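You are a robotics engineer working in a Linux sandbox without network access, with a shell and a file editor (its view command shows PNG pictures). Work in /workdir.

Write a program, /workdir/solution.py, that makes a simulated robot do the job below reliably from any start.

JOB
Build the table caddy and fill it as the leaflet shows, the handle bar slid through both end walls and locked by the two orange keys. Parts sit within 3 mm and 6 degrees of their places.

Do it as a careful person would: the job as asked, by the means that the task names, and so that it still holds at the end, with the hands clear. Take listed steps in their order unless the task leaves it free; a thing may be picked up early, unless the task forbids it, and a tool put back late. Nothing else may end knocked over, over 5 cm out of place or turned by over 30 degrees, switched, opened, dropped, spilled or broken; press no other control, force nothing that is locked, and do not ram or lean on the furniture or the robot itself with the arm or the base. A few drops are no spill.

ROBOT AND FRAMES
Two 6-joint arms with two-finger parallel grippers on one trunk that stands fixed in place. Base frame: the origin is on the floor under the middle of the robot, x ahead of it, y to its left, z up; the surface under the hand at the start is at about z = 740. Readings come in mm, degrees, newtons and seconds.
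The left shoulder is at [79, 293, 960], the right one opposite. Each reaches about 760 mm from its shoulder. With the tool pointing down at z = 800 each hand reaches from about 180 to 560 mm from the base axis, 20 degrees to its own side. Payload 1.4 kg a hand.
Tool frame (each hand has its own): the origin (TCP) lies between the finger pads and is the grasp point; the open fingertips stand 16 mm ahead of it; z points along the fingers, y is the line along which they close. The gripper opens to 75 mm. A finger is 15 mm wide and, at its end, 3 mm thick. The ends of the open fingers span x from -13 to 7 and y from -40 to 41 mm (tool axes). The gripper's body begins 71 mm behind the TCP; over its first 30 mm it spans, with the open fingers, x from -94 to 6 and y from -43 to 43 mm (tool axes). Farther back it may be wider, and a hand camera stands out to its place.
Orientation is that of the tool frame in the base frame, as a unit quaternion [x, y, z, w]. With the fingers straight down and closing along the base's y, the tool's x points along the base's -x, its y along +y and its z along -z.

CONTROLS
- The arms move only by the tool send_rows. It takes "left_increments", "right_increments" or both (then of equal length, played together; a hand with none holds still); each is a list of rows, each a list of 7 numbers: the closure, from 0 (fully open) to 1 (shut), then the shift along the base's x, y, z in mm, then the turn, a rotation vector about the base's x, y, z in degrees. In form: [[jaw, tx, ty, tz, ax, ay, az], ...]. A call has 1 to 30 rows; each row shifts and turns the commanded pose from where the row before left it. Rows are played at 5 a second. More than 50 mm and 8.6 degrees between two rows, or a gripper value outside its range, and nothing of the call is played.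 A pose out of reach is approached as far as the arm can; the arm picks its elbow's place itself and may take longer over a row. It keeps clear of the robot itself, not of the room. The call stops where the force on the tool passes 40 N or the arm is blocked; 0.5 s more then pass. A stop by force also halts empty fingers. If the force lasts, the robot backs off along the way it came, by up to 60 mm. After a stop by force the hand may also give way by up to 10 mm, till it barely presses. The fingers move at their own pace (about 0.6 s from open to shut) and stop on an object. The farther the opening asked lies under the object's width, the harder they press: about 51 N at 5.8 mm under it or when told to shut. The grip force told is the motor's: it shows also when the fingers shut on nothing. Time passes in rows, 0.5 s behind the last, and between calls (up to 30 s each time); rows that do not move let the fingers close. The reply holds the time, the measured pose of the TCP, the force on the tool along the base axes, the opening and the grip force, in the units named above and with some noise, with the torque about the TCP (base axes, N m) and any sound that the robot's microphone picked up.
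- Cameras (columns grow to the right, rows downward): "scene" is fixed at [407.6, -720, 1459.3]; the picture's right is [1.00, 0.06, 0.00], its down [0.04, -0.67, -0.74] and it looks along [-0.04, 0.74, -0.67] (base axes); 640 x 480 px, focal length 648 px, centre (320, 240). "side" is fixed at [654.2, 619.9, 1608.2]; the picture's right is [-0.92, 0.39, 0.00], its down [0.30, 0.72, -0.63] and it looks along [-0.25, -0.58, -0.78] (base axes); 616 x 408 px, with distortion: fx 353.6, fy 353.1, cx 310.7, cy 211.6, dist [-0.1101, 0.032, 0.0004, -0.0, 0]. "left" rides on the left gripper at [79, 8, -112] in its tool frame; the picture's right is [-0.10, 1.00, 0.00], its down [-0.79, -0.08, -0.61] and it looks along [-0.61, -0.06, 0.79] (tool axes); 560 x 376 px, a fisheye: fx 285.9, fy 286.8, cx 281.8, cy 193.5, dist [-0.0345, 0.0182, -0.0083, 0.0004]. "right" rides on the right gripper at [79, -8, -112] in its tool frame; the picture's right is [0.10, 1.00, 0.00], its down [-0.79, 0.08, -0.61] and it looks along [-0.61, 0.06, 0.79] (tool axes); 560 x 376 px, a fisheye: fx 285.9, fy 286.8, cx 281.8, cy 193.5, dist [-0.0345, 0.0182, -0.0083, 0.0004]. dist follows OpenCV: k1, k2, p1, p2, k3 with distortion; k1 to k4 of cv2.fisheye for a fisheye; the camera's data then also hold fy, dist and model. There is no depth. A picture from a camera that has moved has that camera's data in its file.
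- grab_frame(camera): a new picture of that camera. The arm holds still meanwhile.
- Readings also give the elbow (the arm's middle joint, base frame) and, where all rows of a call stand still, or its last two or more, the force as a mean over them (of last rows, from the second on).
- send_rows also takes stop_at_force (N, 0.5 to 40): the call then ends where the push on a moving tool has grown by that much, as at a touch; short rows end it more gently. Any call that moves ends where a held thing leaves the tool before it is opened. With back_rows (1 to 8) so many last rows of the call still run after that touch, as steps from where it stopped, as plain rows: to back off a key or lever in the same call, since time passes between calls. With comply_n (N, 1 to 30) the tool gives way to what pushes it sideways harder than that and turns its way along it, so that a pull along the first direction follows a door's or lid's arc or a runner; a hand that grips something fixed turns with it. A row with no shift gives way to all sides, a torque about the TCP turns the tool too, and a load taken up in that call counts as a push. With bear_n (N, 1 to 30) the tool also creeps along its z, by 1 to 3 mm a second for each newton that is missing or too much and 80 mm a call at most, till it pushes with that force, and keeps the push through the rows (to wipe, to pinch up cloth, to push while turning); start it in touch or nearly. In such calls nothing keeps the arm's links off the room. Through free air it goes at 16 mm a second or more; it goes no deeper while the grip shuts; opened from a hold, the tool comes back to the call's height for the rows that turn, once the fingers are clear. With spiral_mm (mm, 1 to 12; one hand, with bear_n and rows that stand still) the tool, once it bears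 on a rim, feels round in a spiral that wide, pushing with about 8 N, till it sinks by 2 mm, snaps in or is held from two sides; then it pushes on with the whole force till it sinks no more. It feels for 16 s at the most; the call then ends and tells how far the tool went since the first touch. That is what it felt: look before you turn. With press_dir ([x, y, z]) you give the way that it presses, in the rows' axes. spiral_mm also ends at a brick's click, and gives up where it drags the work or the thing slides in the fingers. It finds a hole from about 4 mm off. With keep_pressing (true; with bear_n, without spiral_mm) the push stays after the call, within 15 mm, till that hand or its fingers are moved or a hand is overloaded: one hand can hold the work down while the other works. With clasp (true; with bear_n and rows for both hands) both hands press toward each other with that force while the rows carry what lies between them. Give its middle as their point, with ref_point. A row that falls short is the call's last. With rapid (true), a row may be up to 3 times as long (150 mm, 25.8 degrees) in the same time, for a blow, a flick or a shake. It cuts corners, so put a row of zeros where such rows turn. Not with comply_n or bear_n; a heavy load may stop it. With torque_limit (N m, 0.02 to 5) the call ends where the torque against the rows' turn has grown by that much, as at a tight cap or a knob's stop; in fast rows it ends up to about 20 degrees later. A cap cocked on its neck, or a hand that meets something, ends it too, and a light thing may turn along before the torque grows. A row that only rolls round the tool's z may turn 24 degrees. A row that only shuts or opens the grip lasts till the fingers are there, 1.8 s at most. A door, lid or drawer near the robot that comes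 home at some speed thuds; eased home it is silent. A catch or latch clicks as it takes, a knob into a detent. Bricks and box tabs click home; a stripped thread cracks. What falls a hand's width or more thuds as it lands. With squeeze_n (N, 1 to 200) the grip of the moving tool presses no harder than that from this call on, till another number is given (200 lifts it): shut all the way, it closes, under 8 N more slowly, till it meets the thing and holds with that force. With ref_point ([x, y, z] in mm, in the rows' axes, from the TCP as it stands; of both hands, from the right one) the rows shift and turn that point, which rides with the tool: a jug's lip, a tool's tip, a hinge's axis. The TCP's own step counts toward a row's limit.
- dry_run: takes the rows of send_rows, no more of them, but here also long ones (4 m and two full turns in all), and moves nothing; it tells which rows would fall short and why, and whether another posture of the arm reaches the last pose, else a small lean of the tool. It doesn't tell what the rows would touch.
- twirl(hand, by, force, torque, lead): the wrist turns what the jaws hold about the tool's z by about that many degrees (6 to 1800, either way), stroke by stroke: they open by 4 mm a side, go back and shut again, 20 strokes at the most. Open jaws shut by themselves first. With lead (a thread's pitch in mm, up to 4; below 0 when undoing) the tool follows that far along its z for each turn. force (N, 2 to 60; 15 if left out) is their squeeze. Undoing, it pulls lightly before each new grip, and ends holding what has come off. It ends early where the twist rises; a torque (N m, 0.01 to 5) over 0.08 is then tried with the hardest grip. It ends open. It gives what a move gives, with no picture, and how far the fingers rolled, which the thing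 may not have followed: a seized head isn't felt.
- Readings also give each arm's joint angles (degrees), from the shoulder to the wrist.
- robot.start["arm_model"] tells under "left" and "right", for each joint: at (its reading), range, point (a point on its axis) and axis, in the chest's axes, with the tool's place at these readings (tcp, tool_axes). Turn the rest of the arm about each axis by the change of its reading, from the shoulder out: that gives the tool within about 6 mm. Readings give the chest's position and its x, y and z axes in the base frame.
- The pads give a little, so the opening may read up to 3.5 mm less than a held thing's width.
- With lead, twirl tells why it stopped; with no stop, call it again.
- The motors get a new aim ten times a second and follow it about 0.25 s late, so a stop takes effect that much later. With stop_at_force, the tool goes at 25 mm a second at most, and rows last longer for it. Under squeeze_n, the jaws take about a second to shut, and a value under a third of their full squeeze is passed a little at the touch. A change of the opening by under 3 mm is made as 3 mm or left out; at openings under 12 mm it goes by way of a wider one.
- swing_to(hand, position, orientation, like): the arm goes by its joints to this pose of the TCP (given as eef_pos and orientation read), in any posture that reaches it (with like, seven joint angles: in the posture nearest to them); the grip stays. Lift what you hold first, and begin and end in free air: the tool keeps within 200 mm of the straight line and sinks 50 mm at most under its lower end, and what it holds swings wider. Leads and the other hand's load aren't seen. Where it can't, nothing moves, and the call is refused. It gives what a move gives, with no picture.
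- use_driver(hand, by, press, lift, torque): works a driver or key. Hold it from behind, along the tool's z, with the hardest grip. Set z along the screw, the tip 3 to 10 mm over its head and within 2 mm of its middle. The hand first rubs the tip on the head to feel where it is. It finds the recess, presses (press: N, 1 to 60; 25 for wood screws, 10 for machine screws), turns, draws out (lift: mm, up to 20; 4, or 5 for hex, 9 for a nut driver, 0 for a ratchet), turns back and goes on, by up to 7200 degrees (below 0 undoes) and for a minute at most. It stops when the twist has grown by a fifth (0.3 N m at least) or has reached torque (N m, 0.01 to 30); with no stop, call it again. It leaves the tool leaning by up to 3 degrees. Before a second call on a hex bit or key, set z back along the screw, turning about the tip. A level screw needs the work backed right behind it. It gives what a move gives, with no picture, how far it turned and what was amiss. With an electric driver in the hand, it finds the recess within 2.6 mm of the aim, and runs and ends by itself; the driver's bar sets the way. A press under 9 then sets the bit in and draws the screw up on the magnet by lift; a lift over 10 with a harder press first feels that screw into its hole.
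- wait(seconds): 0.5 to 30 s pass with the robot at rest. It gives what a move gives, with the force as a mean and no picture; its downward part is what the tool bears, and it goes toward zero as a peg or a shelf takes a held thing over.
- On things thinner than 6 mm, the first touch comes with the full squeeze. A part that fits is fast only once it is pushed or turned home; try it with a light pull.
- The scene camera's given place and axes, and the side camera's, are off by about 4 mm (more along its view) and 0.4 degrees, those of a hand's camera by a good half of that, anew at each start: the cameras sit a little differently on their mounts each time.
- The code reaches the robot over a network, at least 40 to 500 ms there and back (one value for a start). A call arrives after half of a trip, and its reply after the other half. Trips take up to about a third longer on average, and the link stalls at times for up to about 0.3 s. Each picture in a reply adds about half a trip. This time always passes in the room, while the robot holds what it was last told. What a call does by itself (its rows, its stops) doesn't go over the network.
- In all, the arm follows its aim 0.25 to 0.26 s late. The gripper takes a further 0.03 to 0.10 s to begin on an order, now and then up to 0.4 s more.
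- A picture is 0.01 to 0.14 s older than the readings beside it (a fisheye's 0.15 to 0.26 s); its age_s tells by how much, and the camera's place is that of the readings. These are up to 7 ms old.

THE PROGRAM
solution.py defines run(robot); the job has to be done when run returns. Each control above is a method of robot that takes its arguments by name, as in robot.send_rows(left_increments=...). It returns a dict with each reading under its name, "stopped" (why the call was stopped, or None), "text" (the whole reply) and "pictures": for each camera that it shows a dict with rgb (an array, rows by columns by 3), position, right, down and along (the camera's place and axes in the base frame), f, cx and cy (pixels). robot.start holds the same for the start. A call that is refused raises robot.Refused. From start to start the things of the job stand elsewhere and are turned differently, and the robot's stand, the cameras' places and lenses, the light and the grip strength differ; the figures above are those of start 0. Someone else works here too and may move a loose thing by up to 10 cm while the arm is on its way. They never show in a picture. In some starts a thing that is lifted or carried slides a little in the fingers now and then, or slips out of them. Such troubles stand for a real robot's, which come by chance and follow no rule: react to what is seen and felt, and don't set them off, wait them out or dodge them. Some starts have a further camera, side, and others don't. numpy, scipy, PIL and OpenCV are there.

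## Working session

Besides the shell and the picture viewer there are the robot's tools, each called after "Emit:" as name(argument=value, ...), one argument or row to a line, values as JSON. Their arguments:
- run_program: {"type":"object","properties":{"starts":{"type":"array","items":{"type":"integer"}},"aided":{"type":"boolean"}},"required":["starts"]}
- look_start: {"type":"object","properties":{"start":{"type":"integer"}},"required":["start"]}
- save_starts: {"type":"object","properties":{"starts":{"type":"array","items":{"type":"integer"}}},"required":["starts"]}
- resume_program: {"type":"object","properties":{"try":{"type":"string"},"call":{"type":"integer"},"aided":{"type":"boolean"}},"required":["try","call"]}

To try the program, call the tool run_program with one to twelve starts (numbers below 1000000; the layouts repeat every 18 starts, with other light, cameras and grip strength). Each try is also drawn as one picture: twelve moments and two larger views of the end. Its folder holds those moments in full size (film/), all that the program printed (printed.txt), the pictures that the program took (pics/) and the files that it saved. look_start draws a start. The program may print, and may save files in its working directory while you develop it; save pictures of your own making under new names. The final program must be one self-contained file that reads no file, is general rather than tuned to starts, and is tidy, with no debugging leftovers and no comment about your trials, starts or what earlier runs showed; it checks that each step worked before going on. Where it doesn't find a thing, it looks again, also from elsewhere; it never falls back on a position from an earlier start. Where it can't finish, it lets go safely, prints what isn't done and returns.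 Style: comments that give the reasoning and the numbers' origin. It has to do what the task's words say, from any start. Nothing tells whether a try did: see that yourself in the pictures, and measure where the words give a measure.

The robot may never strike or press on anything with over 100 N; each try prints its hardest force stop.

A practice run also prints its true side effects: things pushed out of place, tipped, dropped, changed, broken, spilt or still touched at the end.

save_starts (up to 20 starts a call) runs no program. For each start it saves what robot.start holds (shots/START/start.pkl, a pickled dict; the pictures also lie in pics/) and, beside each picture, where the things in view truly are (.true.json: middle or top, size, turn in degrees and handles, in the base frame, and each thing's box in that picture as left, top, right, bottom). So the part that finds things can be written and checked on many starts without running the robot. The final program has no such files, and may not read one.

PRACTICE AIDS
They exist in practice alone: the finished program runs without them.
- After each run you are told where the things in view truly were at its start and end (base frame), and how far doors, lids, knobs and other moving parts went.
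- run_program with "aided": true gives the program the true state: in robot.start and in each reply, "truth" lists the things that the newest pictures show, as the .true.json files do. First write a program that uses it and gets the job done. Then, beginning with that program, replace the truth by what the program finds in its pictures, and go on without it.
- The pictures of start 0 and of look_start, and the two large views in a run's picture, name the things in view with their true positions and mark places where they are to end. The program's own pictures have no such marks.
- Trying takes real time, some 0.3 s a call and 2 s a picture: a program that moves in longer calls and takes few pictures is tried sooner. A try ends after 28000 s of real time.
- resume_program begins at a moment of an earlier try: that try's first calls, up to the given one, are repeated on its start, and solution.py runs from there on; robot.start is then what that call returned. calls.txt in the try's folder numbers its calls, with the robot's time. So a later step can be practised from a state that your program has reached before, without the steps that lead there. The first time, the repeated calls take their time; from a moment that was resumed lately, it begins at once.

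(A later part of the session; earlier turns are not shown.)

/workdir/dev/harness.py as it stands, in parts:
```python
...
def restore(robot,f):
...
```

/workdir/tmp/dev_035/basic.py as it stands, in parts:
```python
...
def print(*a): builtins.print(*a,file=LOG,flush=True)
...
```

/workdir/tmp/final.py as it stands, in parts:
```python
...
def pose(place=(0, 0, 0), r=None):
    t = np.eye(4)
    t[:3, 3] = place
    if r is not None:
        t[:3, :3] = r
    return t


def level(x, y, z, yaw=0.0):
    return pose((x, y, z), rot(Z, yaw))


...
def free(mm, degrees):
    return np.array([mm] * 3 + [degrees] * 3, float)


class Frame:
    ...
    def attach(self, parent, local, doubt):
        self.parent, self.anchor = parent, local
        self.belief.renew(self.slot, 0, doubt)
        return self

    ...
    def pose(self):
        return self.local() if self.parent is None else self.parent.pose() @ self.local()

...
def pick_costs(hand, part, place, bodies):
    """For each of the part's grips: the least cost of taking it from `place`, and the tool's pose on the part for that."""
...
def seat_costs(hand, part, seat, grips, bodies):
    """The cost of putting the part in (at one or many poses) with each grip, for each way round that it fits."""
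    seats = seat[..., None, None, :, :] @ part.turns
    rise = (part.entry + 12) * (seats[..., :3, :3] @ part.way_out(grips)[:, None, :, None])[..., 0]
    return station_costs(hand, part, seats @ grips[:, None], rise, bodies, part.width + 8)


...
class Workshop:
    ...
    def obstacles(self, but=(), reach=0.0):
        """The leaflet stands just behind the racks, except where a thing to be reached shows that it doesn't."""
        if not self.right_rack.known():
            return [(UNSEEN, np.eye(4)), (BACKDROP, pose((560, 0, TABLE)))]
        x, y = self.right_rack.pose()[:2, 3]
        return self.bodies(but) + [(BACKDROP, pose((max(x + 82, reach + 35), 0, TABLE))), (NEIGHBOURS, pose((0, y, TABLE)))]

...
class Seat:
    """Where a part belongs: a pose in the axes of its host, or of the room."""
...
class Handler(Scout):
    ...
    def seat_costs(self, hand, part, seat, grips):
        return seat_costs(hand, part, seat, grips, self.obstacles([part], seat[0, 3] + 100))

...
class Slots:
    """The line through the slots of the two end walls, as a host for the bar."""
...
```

```bash
cd /workdir && cat > tmp/w31.py <<'E'
import sys; sys.path.insert(0,'/workdir/dev')
from harness import *
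w=restore(None,'runs/038_start31/ck/673.pk')
L,R=w.hands; bar=w.bar
for yaw,flip in((-87,0),(-87,180)):
  for z in (743,742,741.03):
    bar.attach(None,level(383.8,-207.5,z,yaw)@pose(r=rot(X,flip)),free(1,1))
    seat=Seat(Slots(w.base,w.ends),np.eye(4))
    for h in w.hands:
        c,t=pick_costs(h,bar,bar.pose(),w.obstacles([bar],383))
        s=w.seat_costs(h,bar,seat.pose(),bar.grips).min(1)
        print(flip,z,h.side,np.isfinite(c).sum(),np.isfinite(s).sum(),np.isfinite(c+s).sum(),(c+s).min())
print(bar.grips[:,:3,3][::6], bar.shape.axes, bar.shape.box)
E
OMP_NUM_THREADS=1 python tmp/w31.py; cat dev/s75_scout.py
```

```text
0 743 left 0 51 0 inf
0 743 right 20 32 7 12.205670518658307
0 742 left 0 51 0 inf
0 742 right 10 32 4 15.564214951304114
0 741.03 left 0 51 0 inf
0 741.03 right 2 32 1 18.474219380088545
180 743 left 0 51 0 inf
180 743 right 0 32 0 inf
180 742 left 0 51 0 inf
180 742 right 0 32 0 inf
180 741.03 left 0 51 0 inf
180 741.03 right 0 32 0 inf
[[ 71.57   0.     8.16]
 [ 79.39   0.    10.4 ]
 [ 86.29   0.     6.09]
 [-85.43   0.     7.19]
 [-78.     0.    10.5 ]
 [ 77.7    0.     8.98]
 [ 85.76   0.    10.11]
 [ 91.99   0.     4.88]
 [-89.43   0.     8.16]
 [-81.61   0.    10.4 ]
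 [ 75.93   0.    12.64]
 [ 84.07   0.    12.64]
 [ 89.51   0.     6.59]
 [-85.3    0.    11.98]
 [-77.24   0.    13.11]] [[1. 0. 0. 0.]
 [0. 1. 0. 0.]
 [0. 0. 1. 0.]
 [0. 0. 0. 1.]] [[-89.  -8.  -3.]
 [ 89.   8.   3.]]
from s70_shop import *

# ---------------------------------------------------------------- finding things

# Angles from which the hands' cameras overlook the table between them, the fingers well above all that stands on it.
LOOKOUTS = {"left": [(15, 0, 75, 85, 0, 10), (-30, 5, 72, 83, 0, -20), (-5, -10, 90, 100, 0, 0)],
            "right": [(35, 5, 72, 83, 0, 20), (0, 0, 75, 85, 0, 0), (15, -10, 90, 100, 0, 10)]}


class Scout(Workshop):
    front = AREA[0, 0, 0]   # x of the table's near edge

    def family(self, thing):
        return [thing] + [other for other in self.things if other.parent is thing]

    def searchable(self, name):
        view = self.picture(name)
        view.prepare_search(self.robot_bodies())
        return view

    def overlook(self, hands, jitter):
        """Pictures from the lookouts, each moved at random by up to `jitter` degrees, and from the scene camera."""
        views = []
        for hand in hands:
            for q in LOOKOUTS[hand.side]:
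                q = q + jitter * self.rng.uniform(-1, 1, 6) * (1, 0.3, 0.3, 0.6, 1, 2)
                self.go(hand, np.clip(q, *(hand.chain.limits + (3, -3)).T))
                views.append(self.searchable(hand.side))
                self.sight_fingertips(hand, views[-1])
                self.refine(views[-1])
        return views + [self.searchable("scene")]

    def bears_out(self, thing, views):
        """Fit a thing with all that stands in it. Gives the share of its edges found."""
        found = shown = 0
        for view in views:
            for member, share in self.refine(view, self.family(thing)).items():
                found, shown = found + share * view.shown[member], shown + view.shown[member]
            if found < SEEN * shown:
                break
        return found / (shown + 100)   # a few edges prove little

    def try_guesses(self, thing, views, guesses, best=0.4):
        """Check the first few guesses in all pictures and keep the best, if a share above `best` of its edges is found.

        A guess is a pose, with the view that shows it level there, or with None if it may lie anyhow."""
        belief = self.belief
        before = kept = belief.x.copy(), belief.cov.copy(), thing.anchor
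        tried = []
        for view, place in guesses:
            fresh = not any(np.linalg.norm(gap(place, other)) < 15 for other in tried)
            if fresh and len(tried) < 8 and (best < 0.62 or view is None):
                tried.append(place)
                belief.x, belief.cov = before[0].copy(), before[1].copy()
                if view is None:
                    thing.attach(None, place, free(3, 3))
                else:
                    self.recall(view)
                    thing.spot(place, flat(5, 4), view.camera, place[2, 3])
                share = self.bears_out(thing, sorted(views, key=lambda other: (other is not view, np.linalg.norm(gap(other.pose, place)[0]))))
                self.note("   guess", thing.name, place[:3, 3], round(yaw_of(place)), round(share, 2))
                if share > best:
                    best, kept = share, (belief.x.copy(), belief.cov.copy(), thing.anchor)
        belief.x, belief.cov, thing.anchor = kept
        self.recall(views[-1])
        return kept is not before

    def find_plate(self, thing, height, views, allowed):
        """Search for something flat that lies at this height."""
        sheets = [part for part in self.family(thing)[1:] if not part.round]
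        bodies = [(thing.shape, pose((0, 0, height)))] + [(part.shape, pose((0, 0, height)) @ part.local()) for part in sheets]
        for view in views:
            self.recall(view)
        return self.try_guesses(thing, views, [(view, shifted(place, height * Z)) for _, view, place in stencil_guesses(views, bodies, allowed)])

    def turn_base(self, views):
        """The bare base is square but for its slots: turn it by a quarter if they then fall on dark streaks with wood on both sides."""
        lines = np.array([[(x, y + across, 0) for across in (-11, -2, 0, 2, 11)] for x in (-33, -28, -23, 23, 28, 33) for y in (-PITCH, 0, PITCH)])
        streaks = np.zeros(2)
        for view in views:
            self.recall(view)
            at = view.pixels([put(self.base.pose() @ level(0, 0, 0, yaw), lines) for yaw in (0, 90)])
            light, wood = view.lookup(view.bright[None], 0, at), view.lookup(view.match, WOOD, at) * view.inside(at)
            streaks += np.sum(soft(light[..., 1:-1].min(2) / light[..., ::4].min(2), 0.9, 0.6) * wood[..., ::4].min(2), 1)
        self.note("   slots", streaks)
        if streaks[1] > 2 * streaks[0] + 2:
            self.base.attach(None, self.base.pose() @ level(0, 0, 0, 90), flat(3, 1))
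            for view in views:
                self.refine(view, [self.base])

    def find_bottle(self, part, views, allowed):
        for view in views:
            self.recall(view)
        others = self.bodies([part])
        middles = np.c_[AREA[allowed], np.full(allowed.sum(), TABLE + 12)]
        allowed = allowed.copy()
        allowed[allowed] = room_around(middles[:, None], np.zeros(1), others) > 11.9
        guesses = bottle_guesses(views, part.shape, allowed, others, 3)
        self.note("   guess", part.name, [(round(score, 2), place[:2, 3]) for score, place in guesses])
        score, place = guesses[0]
        if score < 0.3:
            return False
        part.attach(None, place, flat(3, 0))
        for view in views:
            self.refine(view, [part])
        return True

    def survey(self):
        """Find everything; what isn't found is looked for again from other places."""
        views = []
        for jitter in (0, 10, 15, 15):
            views = views[-7:] + self.overlook(self.hands, jitter)
            for thing, height in ((self.right_rack, 18), (self.left_rack, 18), (self.key_block, 24), (self.base, 12), (self.bar, 18)):
                if not thing.known():
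                    self.find_plate(thing, TABLE + height, views, AREA[..., 0] > self.front)
            if self.base.known():
                self.turn_base(views)
            if self.bar.known():
                self.cradle.attach(None, self.bar.pose(), EXACT)
            if self.right_rack.known() and self.left_rack.known():
                for view in views:
                    self.recall(view)
                self.front = table_front(views, min(put(place @ shape.axes, shape.corners)[:, 0].min() for shape, place in self.bodies()) + 10)[0]
                for part in self.bottles:
                    if not part.known():
                        self.find_bottle(part, views, (AREA[..., 0] > self.front + 15) & (AREA[..., 0] < self.right_rack.pose()[0, 3] + 200))
            missing = [thing.name for thing in self.things if not thing.known()]
            if not missing:
                return
        raise Trouble("can't find the " + ", ".join(missing))

    def relocate(self, thing, views):
        """Search round a loose thing's last place: someone may have moved it by up to 10 cm."""
        last = thing.pose()
        allowed = (np.linalg.norm(AREA - last[:2, 3], axis=2) < 135) & (AREA[..., 0] > self.front)
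        if thing in self.bottles:
            return self.find_bottle(thing, views, allowed)
        found = self.find_plate(thing, last[2, 3], views, allowed)
        # of the ways round that look much the same, the one nearest to the last holds
        turned = yaw_of(thing.pose()) - yaw_of(last)
        back = wrap(turned, 90 if self.family(thing) == [self.base] else 180) - turned
        if abs(back) > 1:
            thing.attach(None, thing.pose() @ level(0, 0, 0, back), flat(2, 1))
            self.refine(views[0], self.family(thing))
        return found

    def find_fallen(self, part, views):
        """Search for a part that may lie anyhow near where it was last seen. It may also have stayed there, or dropped back."""
        for view in views:
            self.recall(view)
        known, middle = self.bodies([part]), put(part.shape.axes, part.shape.box.mean(0))
        looks = (lambda places: bottle_scores(views, part.shape, places, known)) if part.round else plate_scorer(views, part.shape, known)

        def score(places):
            middles = put_all(places, [middle])
            return looks(places) * (middles[:, 0, 0] > self.front) * (room_around(middles, np.zeros(1), known, far=20) > 16 * part.round - 4)

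        guesses = fallen_guesses(part.shape, score, [place for place in (part.last_seen, part.taken_from) if place is not None], self.rng)
        if not self.try_guesses(part, views, [(None, place) for place in guesses], 0.1 if part.shape.paint == WHITE else 0.35):
            return False
        place = part.pose()
        if part.home and part.upright() and np.linalg.norm(put(place, middle) - put(part.home[0].pose() @ part.home[1], middle)) < 8:
            part.stand_in(*part.home)
        elif part is self.bar and place[2, 2] < 0:   # it is the same on both faces, and its grips are reckoned from above
            part.attach(None, place @ pose(r=rot(X, 180)), free(1, 1))
        elif part.round and place[2, 2] > 0.98:
            part.attach(None, pose(put(place, 60 * Z) - 60 * Z), np.array([2, 2, 1, 0, 0, 0]))
        elif part.round:
            across = unit(np.cross(Z, place[:3, 2]))
            part.attach(None, pose(place[:3, 3], np.c_[np.cross(across, place[:3, 2]), across, place[:3, 2]]), free(1.5, 1.5))
        return True

    def recover(self, thing):
        """Look for a part that was dropped or isn't where it should be, from all lookouts and again from others."""
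        moved = thing.known() and thing in (self.base, self.bar, *self.bottles) and thing.upright()
        if thing.known():
            thing.last_seen = thing.pose()
        for jitter in (0, 10, 15):
            views = self.overlook([hand for hand in self.hands if hand.load is None], jitter)
            self.keep(views)   # dev
            if (moved and self.relocate(thing, views)) or (thing is not self.base and self.find_fallen(thing, views)):
                return
        raise Trouble(f"can't find the {thing.name}")

    def look(self, hand):
        """Refine all that this hand's camera sees, and follow up what should show but doesn't. Gives each visible thing's support."""
        self.view = view = self.picture(hand.side)
        support = self.refine(view)
        for thing in [self.base] + self.bottles:
            if thing.parent is None and support.get(thing, 1) < SEEN and view.shown[thing] > 30 and thing.upright():
                view.prepare_search(self.robot_bodies())
                if self.relocate(thing, [view, self.searchable("scene")]):
                    support[thing] = 1.0
        if support.get(self.base, 0) > SEEN and self.family(self.base) == [self.base]:
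            self.turn_base([view])
        return support
```

```bash
cd /workdir && grep -H "slipped out\|left the tool" runs/*/log.txt | grep -v "^runs/031" | cut -c1-190; echo; for d in runs/02[6-9]* runs/03[2-8]*; do [ -f $d/log.txt ] && echo -n "$(basename $d):$(grep -c SLID $d/log.txt) "; done; echo; sed -n 1,110p dev/s40_belief.py; cat tmp/drops.py
```

```text
runs/028_start10/log.txt:[327 521s] STOPPED stopped in row 5 (right hand): the held thing left the tool; the commanded pose is now the measured one
runs/028_start10/log.txt:[327 521s] TROUBLE the end wall slipped out of the fingers F [0.8, 1.2, -0.5]
runs/028_start10/log.txt:[329 526s] TROUBLE the end wall slipped out of the fingers F [-0.9, -0.3, 0.7]
runs/028_start10/log.txt:[331 528s] TROUBLE the end wall slipped out of the fingers F [1.5, 2.5, 1.1]
runs/028_start10/log.txt:[333 530s] TROUBLE the end wall slipped out of the fingers F [1.7, 3.0, 1.1]
runs/028_start10/log.txt:[335 533s] TROUBLE the end wall slipped out of the fingers F [1.9, 2.0, 0.3]
runs/028_start10/log.txt:    raise Trouble(f"the {self.load.name} slipped out of the fingers")
runs/028_start10/log.txt:s50_hand.Trouble: the end wall slipped out of the fingers
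runs/032_start13/log.txt:[576 901s] TROUBLE the end wall slipped out of the fingers
runs/032_start13/log.txt:[675 1089s] TROUBLE the end wall slipped out of the fingers
runs/032_start13/log.txt:[773 1287s] TROUBLE the end wall slipped out of the fingers
runs/032_start13/log.txt:[835 1411s] TROUBLE the end wall slipped out of the fingers
runs/032_start17/log.txt:[247 455s] STOPPED stopped in row 7 (left hand): the held thing left the tool; the commanded pose is now the measured one
runs/032_start17/log.txt:[247 455s] TROUBLE the sauce bottle slipped out of the fingers
runs/033_start13/log.txt:[575 902s] TROUBLE the end wall slipped out of the fingers
runs/038_start31/log.txt:[649 1082s] STOPPED stopped in row 7 (right hand): the held thing left the tool; the commanded pose is now the measured one
runs/038_start31/log.txt:[649 1082s] TROUBLE the handle bar slipped out of the fingers

026_start3:0 026_start5:2 027_start2:3 027_start3:2 027_start6:0 027_start7:1 028_start10:3 028_start11:1 028_start3:2 028_start6:2 028_start8:0 028_start9:2 029_start0:0 032_start12:3 032_start13:3 032_start14:1 032_start15:2 032_start16:1 032_start17:5 033_start13:0 034_start13:0 035_start13:1 036_start16:0 038_start24:4 038_start31:2 038_start35:3 038_start39:2 
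from s30_chain import *

# ---------------------------------------------------------------- what is believed about the scene

EXACT = np.zeros(6)
SEEN = 0.3   # a thing counts as seen if this share of its edges is found


def flat(mm, degrees):
    """Doubt about something that stands on a level surface."""
    return np.array([mm, mm, 0, 0, 0, degrees], float)


def free(mm, degrees):
    return np.array([mm] * 3 + [degrees] * 3, float)


class Frame:
    """A pose relative to a parent frame (or to the room), with six uncertain numbers of its own."""

    def __init__(self, belief, name="", shape=None):
        self.belief, self.name, self.shape = belief, name, shape
        self.slot = belief.extend(np.zeros(6), EXACT)
        self.parent, self.anchor = None, None

    def attach(self, parent, local, doubt):
        self.parent, self.anchor = parent, local
        self.belief.renew(self.slot, 0, doubt)
        return self

    def spot(self, place, doubt, camera, height):
        """Put the frame where a camera sees it stand: if that camera is off, so is the frame, along the rays that meet `height`."""
        belief, slopes, point = self.belief, camera.slopes(), np.r_[place[:2, 3], height]
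        self.attach(None, place, doubt)
        ray, moves = point - camera.pose()[:3, 3], slopes[:3] + np.cross(slopes[3:].T, point).T
        follows = np.zeros((6, len(belief.x)))
        follows[:2], follows[5] = (place[:3, :3].T @ (moves - np.outer(ray / ray[2], moves[2])))[:2], np.degrees(slopes[5]) * (doubt[5] > 0)
        belief.cov[self.slot] += follows @ belief.cov
        belief.cov[:, self.slot] += belief.cov @ follows.T

    def loosen(self, doubt, about=None):
        """Add doubt, along the frame's own axes or those of another pose."""
        spread = np.diag(doubt) if about is None else np.linalg.solve(twists(self.pose()), twists(about)) * doubt
        self.belief.cov[self.slot, self.slot] += spread @ spread.T

    def known(self):
        return self.anchor is not None and (self.parent is None or self.parent.known())

    def local(self):
        return self.anchor @ nudge(self.belief.x[self.slot])

    def pose(self):
        return self.local() if self.parent is None else self.parent.pose() @ self.local()

    def slopes(self):
        """The frame's twist for each number of the belief."""
        slopes = np.zeros((6, len(self.belief.x))) if self.parent is None else self.parent.slopes()
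        slopes[:, self.slot] += twists(self.pose())
        return slopes

    def doubt(self, other=None):
        """Sigmas of the pose along its own axes, relative to another frame."""
        slopes = np.linalg.solve(twists(self.pose()), self.slopes() - (0 if other is None else other.slopes()))
        return np.sqrt(np.maximum(np.diag(slopes @ self.belief.cov @ slopes.T), 0))


class Belief:
    """A Kalman filter over the arms' errors, the cameras' mounts and the poses of all things."""

    def __init__(self):
        self.x, self.cov = np.zeros(0), np.zeros((0, 0))
        self.rng = np.random.default_rng(0)

    def extend(self, mean, doubt):
        slot = slice(len(self.x), len(self.x) + len(mean))
        self.x, self.cov = np.r_[self.x, mean], np.pad(self.cov, (0, len(mean)))
        self.renew(slot, mean, doubt)
        return slot

    def renew(self, slot, mean, doubt):
        self.x[slot], self.cov[slot], self.cov[:, slot] = mean, 0, 0
        self.cov[slot, slot] = np.diag(np.square(doubt))

    def relate(self, things, camera):
        """Each thing's motion against the camera, along its own axes, for each number of the belief."""
        seen_from = camera.slopes()
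        return np.vstack([np.linalg.solve(twists(thing.pose()), thing.slopes() - seen_from) for thing in things])

    def outline(self, view, camera, things, others):
        """The things' edge points, with how they move in the picture when each thing moves along its axes."""
        view.pose = camera.pose()
        places = [thing.pose() for thing in things]
        edges = view.edges([(thing.shape, place) for thing, place in zip(things, places)] + others(things), len(things))
        slopes, moves = view.slopes(edges["point"]), np.zeros((len(edges["at"]), 2, 6 * len(things)))
        for i, place in enumerate(places):
            rows = edges["body"] == i
            moves[rows, :, 6 * i:6 * i + 6] = slopes[rows] @ twists(place)
        return edges, moves

    def fit(self, view, camera, things, others):
        """Update from one picture, the best known things first. Gives each visible thing's share of edges found.

        others(things) lists all other bodies that may hide something."""
        support = {}
        while True:
            things = [thing for thing in things if thing not in support]
            if not things:
                return support
            edges, moves = self.outline(view, camera, things, others)
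            visible = [i for i in range(len(things)) if np.sum(edges["body"] == i) >= 8]
import sys; sys.path.insert(0,'/workdir/dev')
from harness import *
ORDERS=[[0,11,4,10],[8,6,3,12],[5,1,11,9],[10,7,12,2]]
@main
def run(robot):
    s=start_no(); D.rng=np.random.default_rng(s)
    w=Builder(robot); w.persist(w.survey); w.mark('survey')
    for k in ORDERS[s%4]:
        part,local=w.steps()[k]
        seat=Seat(None,level(340,20,752,-45)@local) if not part.round else Seat(w.base,local)
        if not part.round: seat=Seat(None,shifted(seat.local,(0,0,0 if k>9 else 40)))
        try:
            D.armed=True
            try: w.bring(part,seat)
            except Trouble as e: log('TROUBLE',e)
            w.regroup()
            hand,st,out=w.bring(part,seat)
            w.observe(hand,st,out,part.entry+12); w.inspect(hand); log('SALVAGED',versus(w,part))
            D.armed=True
            try: w.go(hand,hand.solve(level(400,330 if hand.side=='left' else -200,900)@pose(r=DOWN)))
            except Trouble as e: log('TROUBLE',e)
            w.regroup()
        except Trouble as e:
            log('GAVE UP',e); D.armed=None
            for h in w.hands:
                if h.load is not None: p,h.load=h.load,None; p.lose(); h.open(60)
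                try: w.get_clear(h)
                except Trouble: pass
            part.last_seen=None
        w.mark(part.name)
```

```bash
cd /workdir && cp -r dev tmp/dev_038 && cat tmp/ed.py && sed -n 1,140p tmp/fake.py && grep -n "self.go(" dev/s*.py
```

```text
def sub(p,*pairs):
    p='/workdir/dev/'+p; s=open(p).read()
    for a,b in zip(pairs[::2],pairs[1::2]):
        assert s.count(a)==1,(p,s.count(a),a); s=s.replace(a,b)
    open(p,'w').write(s)
"""kinematic stand-in: runs all planning for a layout without pictures. python tmp/fake.py [-v] starts"""
import sys; sys.path[:0]=['/workdir/dev','/workdir/tmp']
import harness as H
from harness import *
import s50_hand, s60_plan
VERB='-v' in sys.argv
class R:
    class Refused(Exception): pass
class S: rows=0; w=None; step=''; out=[]
def say(*a): S.out.append(' '.join(str(x) for x in a)); (print(S.step,*a,flush=True) if VERB else 0)
def setq(h,q): h.q=np.array(q); h.arm.read(h.q); h.aim=h.chain.place(h.q)[0]
def follow(self,path,rest=1,pressed=False,**k):
    w=S.w; path=np.array(path); S.rows+=len(path)+4
    fine=np.vstack([np.linspace(a,b,3,endpoint=False) for a,b in zip(np.vstack([self.q,path]),path)]+[path[-1:]])
    near=[t for t in w.things if t.known() and t is not self.load and t is not getattr(S,'target',None)]
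    c,r=self.balls(fine,hand_balls(self.opening))
    for t in near:
        g=room_around(c[:,:-1],r[:-1],placed([t]),-np.inf).min()
        if g<0.3 and not (pressed and g>-3.5): say('TOUCH',S.step,self.side,t.name,round(g,1),sys._getframe(2).f_code.co_name,sys._getframe(3).f_code.co_name)
    setq(self,path[-1]); return True
def send(self,aims,**k):
    S.rows+=len(aims)+3
    self.opening=((S.width or S.target.width)-1 if self.closure==1 else WIDE*(1-self.closure)) if self.load is None else self.opening; return True
Hand.follow=follow; Hand.send=send
class V: shown={}
def look(self,hand): self.view=V; S.rows+=8; return {}
Scout.look=look
_rf=Handler.reach_for
def reach_for(self,hand,part,grip,*a):
    S.target=part; S.width=part.web if sys._getframe(1).f_code.co_name=='pick_up' else None; return _rf(self,hand,part,grip,*a)
_co=Handler.close_on
def close_on(self,hand,part,grip): S.width=None; return _co(self,hand,part,grip)
Handler.close_on=close_on
Handler.reach_for=reach_for
_wa=Workshop.watch
def watch(self,worker,tools,spot,out,targets):
    _wa(self,worker,tools,spot,out,targets); h=self.partner(worker)
    d=np.linalg.norm(h.camera.pose()[:3,3]-spot); S.views.append('%d%s'%(d,'R' if np.abs(h.q-REST).max()<1 else ''))
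Workshop.watch=watch
def note(self,*a):
    if a[0] in('TROUBLE','move base'): say(S.step,*(a if a[0]=='TROUBLE' else (a[0],a[1],np.round(a[4]),round(a[5]))))
    elif VERB and not str(a[0]).startswith('   '): print('     ',*a)
Workshop.note=note
def mark(self,name): S.step='after '+name
Workshop.mark=mark
def make(s,noise=0):
    r=R(); r.start=pickle.load(open('/workdir/shots/%d/start.pkl'%(s%18),'rb')); w=Builder(r); S.w=w; S.rows=0; S.out=[]; S.views=[]; S.step=''
    w.belief.rng=w.rng=np.random.default_rng(s)
    if s>=18:
        for h in w.hands:
            w.belief.x[h.arm.offsets]=w.rng.normal(0,2.5,6); w.belief.x[h.arm.root.slot]=w.rng.normal(0,1,6)*free(7,.5)
    def survey():
        truth_init(w,s); w.front=195+SH[s%18][0]
        for h in w.hands: setq(h,LOOKOUTS[h.side][-1])
    w.survey=survey
    return w
if __name__=='__main__':
  for s in [int(a) for a in sys.argv[1:] if a[0]!='-']:
    w=make(s); t0=time.time()
    try: w.build(); w.withdraw(); res='ok'
    except Trouble as e: res='FAILED %s %s'%(S.step,e)
    print('start',s,res,'cpu %.0f robot %.0f'%(time.time()-t0,S.rows/5),'views',' '.join(S.views),flush=True)
    for o in dict.fromkeys(S.out): print('    ',o[:150],flush=True)
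dev/s70_shop.py:135:            self.go(other, REST)
dev/s70_shop.py:177:        self.go(hand, REST)
dev/s75_scout.py:27:                self.go(hand, np.clip(q, *(hand.chain.limits + (3, -3)).T))
dev/s80_hold.py:105:        self.go(hand, hand.solve(gripping(part, grip) @ pose((0, 0, -part.standoff))))
dev/s80_hold.py:220:        self.go(hand, hand.solve(seat.tool(part, (part.entry + 12) * out)))
dev/s81_salvage.py:86:        self.go(giver, q)
dev/s81_salvage.py:89:        self.go(taker, taker.solve(part.pose() @ grip @ pose((0, 0, -part.standoff)) @ AWAY))
dev/s81_salvage.py:96:        self.go(giver, REST)
dev/s85_build.py:237:                self.go(hand, REST)
dev/s85_build.py:287:            self.go(hand, REST)
```

```bash
cd /workdir && sed -n 150,256p dev/s10_shapes.py
```

```text
    def __init__(self, centres, radii):
        self.centres, self.radii = centres, radii

    def cast(self, eye, rays):
        along = rays @ (self.centres - eye).T
        inside = self.radii ** 2 - np.sum((self.centres - eye) ** 2, 1) + along ** 2
        enter = along - np.sqrt(np.maximum(inside, 0))
        far = np.where((inside > 0) & (enter > 0), enter, np.inf).min(1)
        return far, np.where(np.isfinite(far), HIDDEN, NOTHING)


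def oblong(x, y, width, height):
    return [(x + i * width / 2, y + j * height / 2) for i, j in ((-1, -1), (1, -1), (1, 1), (-1, 1))]


def rounded(width, height, radius):
    arcs = [(np.array(corner), np.radians(180 + 90 * i + np.array([0, 22.5, 45, 67.5, 90])))
            for i, corner in enumerate(oblong(0, 0, width - 2 * radius, height - 2 * radius))]
    return np.vstack([corner + radius * np.c_[np.cos(a), np.sin(a)] for corner, a in arcs])


def notches(mouth, root):
    """The three chamfered notches along an edge, from -x to +x."""
    half, lead = SLOT / 2, np.sign(root - mouth) * 2.5
    shape = [(-half - 1.5, mouth), (-half, mouth + lead), (-half, root), (half, root), (half, mouth + lead), (half + 1.5, mouth)]
    return [(x + dx, z) for x in (-PITCH, 0, PITCH) for dx, z in shape]


def diamonds(x, z, spread, size):
    return [[(x + i * spread + k * size, z + j * spread + m * size) for k, m in ((1, 0), (0, 1), (-1, 0), (0, -1))]
            for i, j in ((1, 0), (0, 1), (-1, 0), (0, -1))]


def mirrored(half):
    return half + [(-x, z) for x, z in half[::-1]]


# Sizes in mm, measured from close pictures of the parts. Walls have x along them, z up and their
# origin in the middle of the edge that stands on the base.
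PITCH, SLOT = 56.0, 6.4       # between the walls; width of a notch for the 6 mm sheet
BAR_Z, KEY_X = 125.3, 62.8    # the bar's slot over the base; the keys' holes from the bar's middle
TABS = [(x + dx, z) for x in (-28, 28) for dx, z in ((-10, 0), (-10, -7), (-9, -9), (9, -9), (10, -7), (10, 0))]
TABBED = [(-70, 0)] + TABS + [(70, 0), (70, 48)] + notches(48, 23.7)[::-1] + [(-70, 48)]
SIDE_WALL = Plate([TABBED] + diamonds(-28, 24, 7, 4.3) + diamonds(28, 24, 7, 4.3), -3, 3, GREEN, True, -0.01)
DIVIDER = Plate([TABBED], -3, 3, WOOD, True)
CROSS = Plate([[(-70, 0)] + notches(0, 24.3) + [(70, 0), (70, 48), (-70, 48)]], -3, 3, WOOD, True)
END_WALL = Plate([notches(0, 24.3) + mirrored([(70, 0), (70, 56), (20, 133), (12, 138)]), oblong(0, BAR_Z, 16.6, 6.6)]
                 + diamonds(0, 82, 8.5, 5.3), -3, 3, GREEN, True)
BAR = Plate([mirrored([(86, -8), (89, -7), (89, 7), (86, 8)]), oblong(-KEY_X, 0, 6.6, 7.6), oblong(KEY_X, 0, 6.6, 7.6)],
            -3, 3, WOOD)
KEY = Plate([mirrored([(2.5, -17), (3.5, -15), (3.5, 0), (7, 0), (10, 12), (10, 26), (6, 30)])], -3, 3, ORANGE, True, -0.01, 2)
BASE = Plate([rounded(150, 150, 8)] + [oblong(x, y, 20.4, 6.3) for x in (-28, 28) for y in (-PITCH, 0, PITCH)], -12, 0, WOOD)
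LEFT_RACK = Plate([rounded(160, 125, 6)], -18, 0, GREY, step=5)
RIGHT_RACK = Plate([rounded(170, 125, 6)], -18, 0, GREY, step=5)
KEY_BLOCK = Plate([rounded(50, 90, 6)], -24, 0, GREY)
CRADLE = Lump([(x, y, z) for x in (-54, 54) for y in (-19, 19) for z in (-18, -6)])   # under the bar
SHAKER = [[(19, 0), (21, 2.5), (21, 60), (16, 66)], [(17, 66), (17, 75.5), (12, 79.5), (5, 81)]]
SQUEEZER = [[(19, 0), (21, 2.5), (21, 68), (14, 76)], [(15, 76), (15, 84.5), (4, 86)], [(4, 86), (1.5, 102)]]

# The gripper in tool axes. Each finger is a wedge with a gusset toward -x; y counts from its pad.
FINGER = np.array([(8, -1, 17), (8, 4, 17), (-14, -1, 17), (-14, 4, 17), (8, 0, -71), (8, 25, -60), (8, 25, -71),
                   (-92, 0, -71), (-92, 0, -62), (-92, 9, -71)], float)
FINGERS = [Lump(FINGER * (1, side, 1)) for side in (1, -1)]
PALM = Lump([(x, y, z) for x in (-94, 8) for y in (-44, 44) for z in (-64, -105)])
WRIST = Lump([(x, y, z) for x in (-78, -10) for y in (-34, 34) for z in (-105, -210)])
TIP = np.array([(5.5, 0, 15.5), (-5, 0, 15.5), (5.5, 3.1, 15.5), (-5, 3.1, 15.5), (-18.9, 0, 0), (-28, 0, -14), (7, 0, -14), (7, 7.1, -14)])


def fingertip(side):
    """The exact end of a finger. Its own camera sees it, which tells how that camera sits."""
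    tip = Lump(TIP * (1, side, 1), BLACK)
    tip.marks = tip.outline_marks(1.5)
    tip.marks = tip.marks[tip.marks[:, 2] > -12]
    return tip


def hand_bodies(tool, opening):
    return [(PALM, tool), (WRIST, tool)] + [(finger, tool @ pose((0, side * opening / 2, 0))) for finger, side in zip(FINGERS, (1, -1))]


# The same as balls (x, y, z, radius), to plan moves with.
FINGER_BALLS = np.array([(3.5, 1.5, 13.5, 2), (3.5, 2, 7, 3), (3, 3, -1, 4), (3, 3, -8, 4), (2, 4, -16, 6), (0, 7, -30, 9), (-2, 12, -50, 13),
                         (-3.5, 2, 6, 3), (-7, 3, -3, 4), (-11, 3, -15, 5), (-17, 4, -30, 6), (-28, 4, -48, 8),
                         # closely spaced along the gusset's edge, which may come down on a wall's top
                         (-3.5, 1.5, 13.5, 2), (-8, 1.5, 9.5, 2.5), (-12, 1.5, 5, 2.5), (-16, 1.5, 0.5, 2.5), (-19.5, 1.5, -4.5, 2.5),
                         (-22.5, 1.5, -9.5, 2.5), (-25.5, 1.5, -15, 3), (-29, 2, -21, 4), (-34, 2, -28, 5), (-41, 2, -36, 5),
                         (-49, 3, -45, 6), (-59, 3, -53, 6), (-70, 4, -61, 8), (-86, 4, -65, 8)])
BODY_BALLS = np.array([(x, y, -84, 18) for x in (-82, -57, -32, -6) for y in (-32, 0, 32)]
                      + [(-44, 0, -120, 37), (88, 0, -120, 22), (55, 0, -126, 13), (20, 0, -132, 13)], float)


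def hand_balls(opening):
    finger = FINGER_BALLS + (0, opening / 2, 0, 0)
    return np.vstack([finger, finger * (1, -1, 1, 1), BODY_BALLS])


def skin(shape, step=16.0):
    """Small balls all over a carried part."""
    if isinstance(shape, Bottle):
        return np.array([(x, y, z, 10) for x, y in oblong(0, 0, 16, 16) for z in (9, 28, 47, 64)])
    loop = shape.loops[0][ConvexHull(shape.loops[0]).vertices]
    rim = np.vstack([np.linspace(a, b, int(np.ceil(np.linalg.norm(b - a) / step)), endpoint=False)
                     for a, b in zip(loop, np.roll(loop, -1, 0))])
    rim = np.vstack([rim, (rim[::2] + rim.mean(0)) / 2])
    half = (shape.high - shape.low) / 2
    rim = rim - half * unit(rim - rim.mean(0))
    return np.c_[put(shape.axes, np.c_[rim, np.full(len(rim), shape.low + half)]), np.full(len(rim), half)]
```

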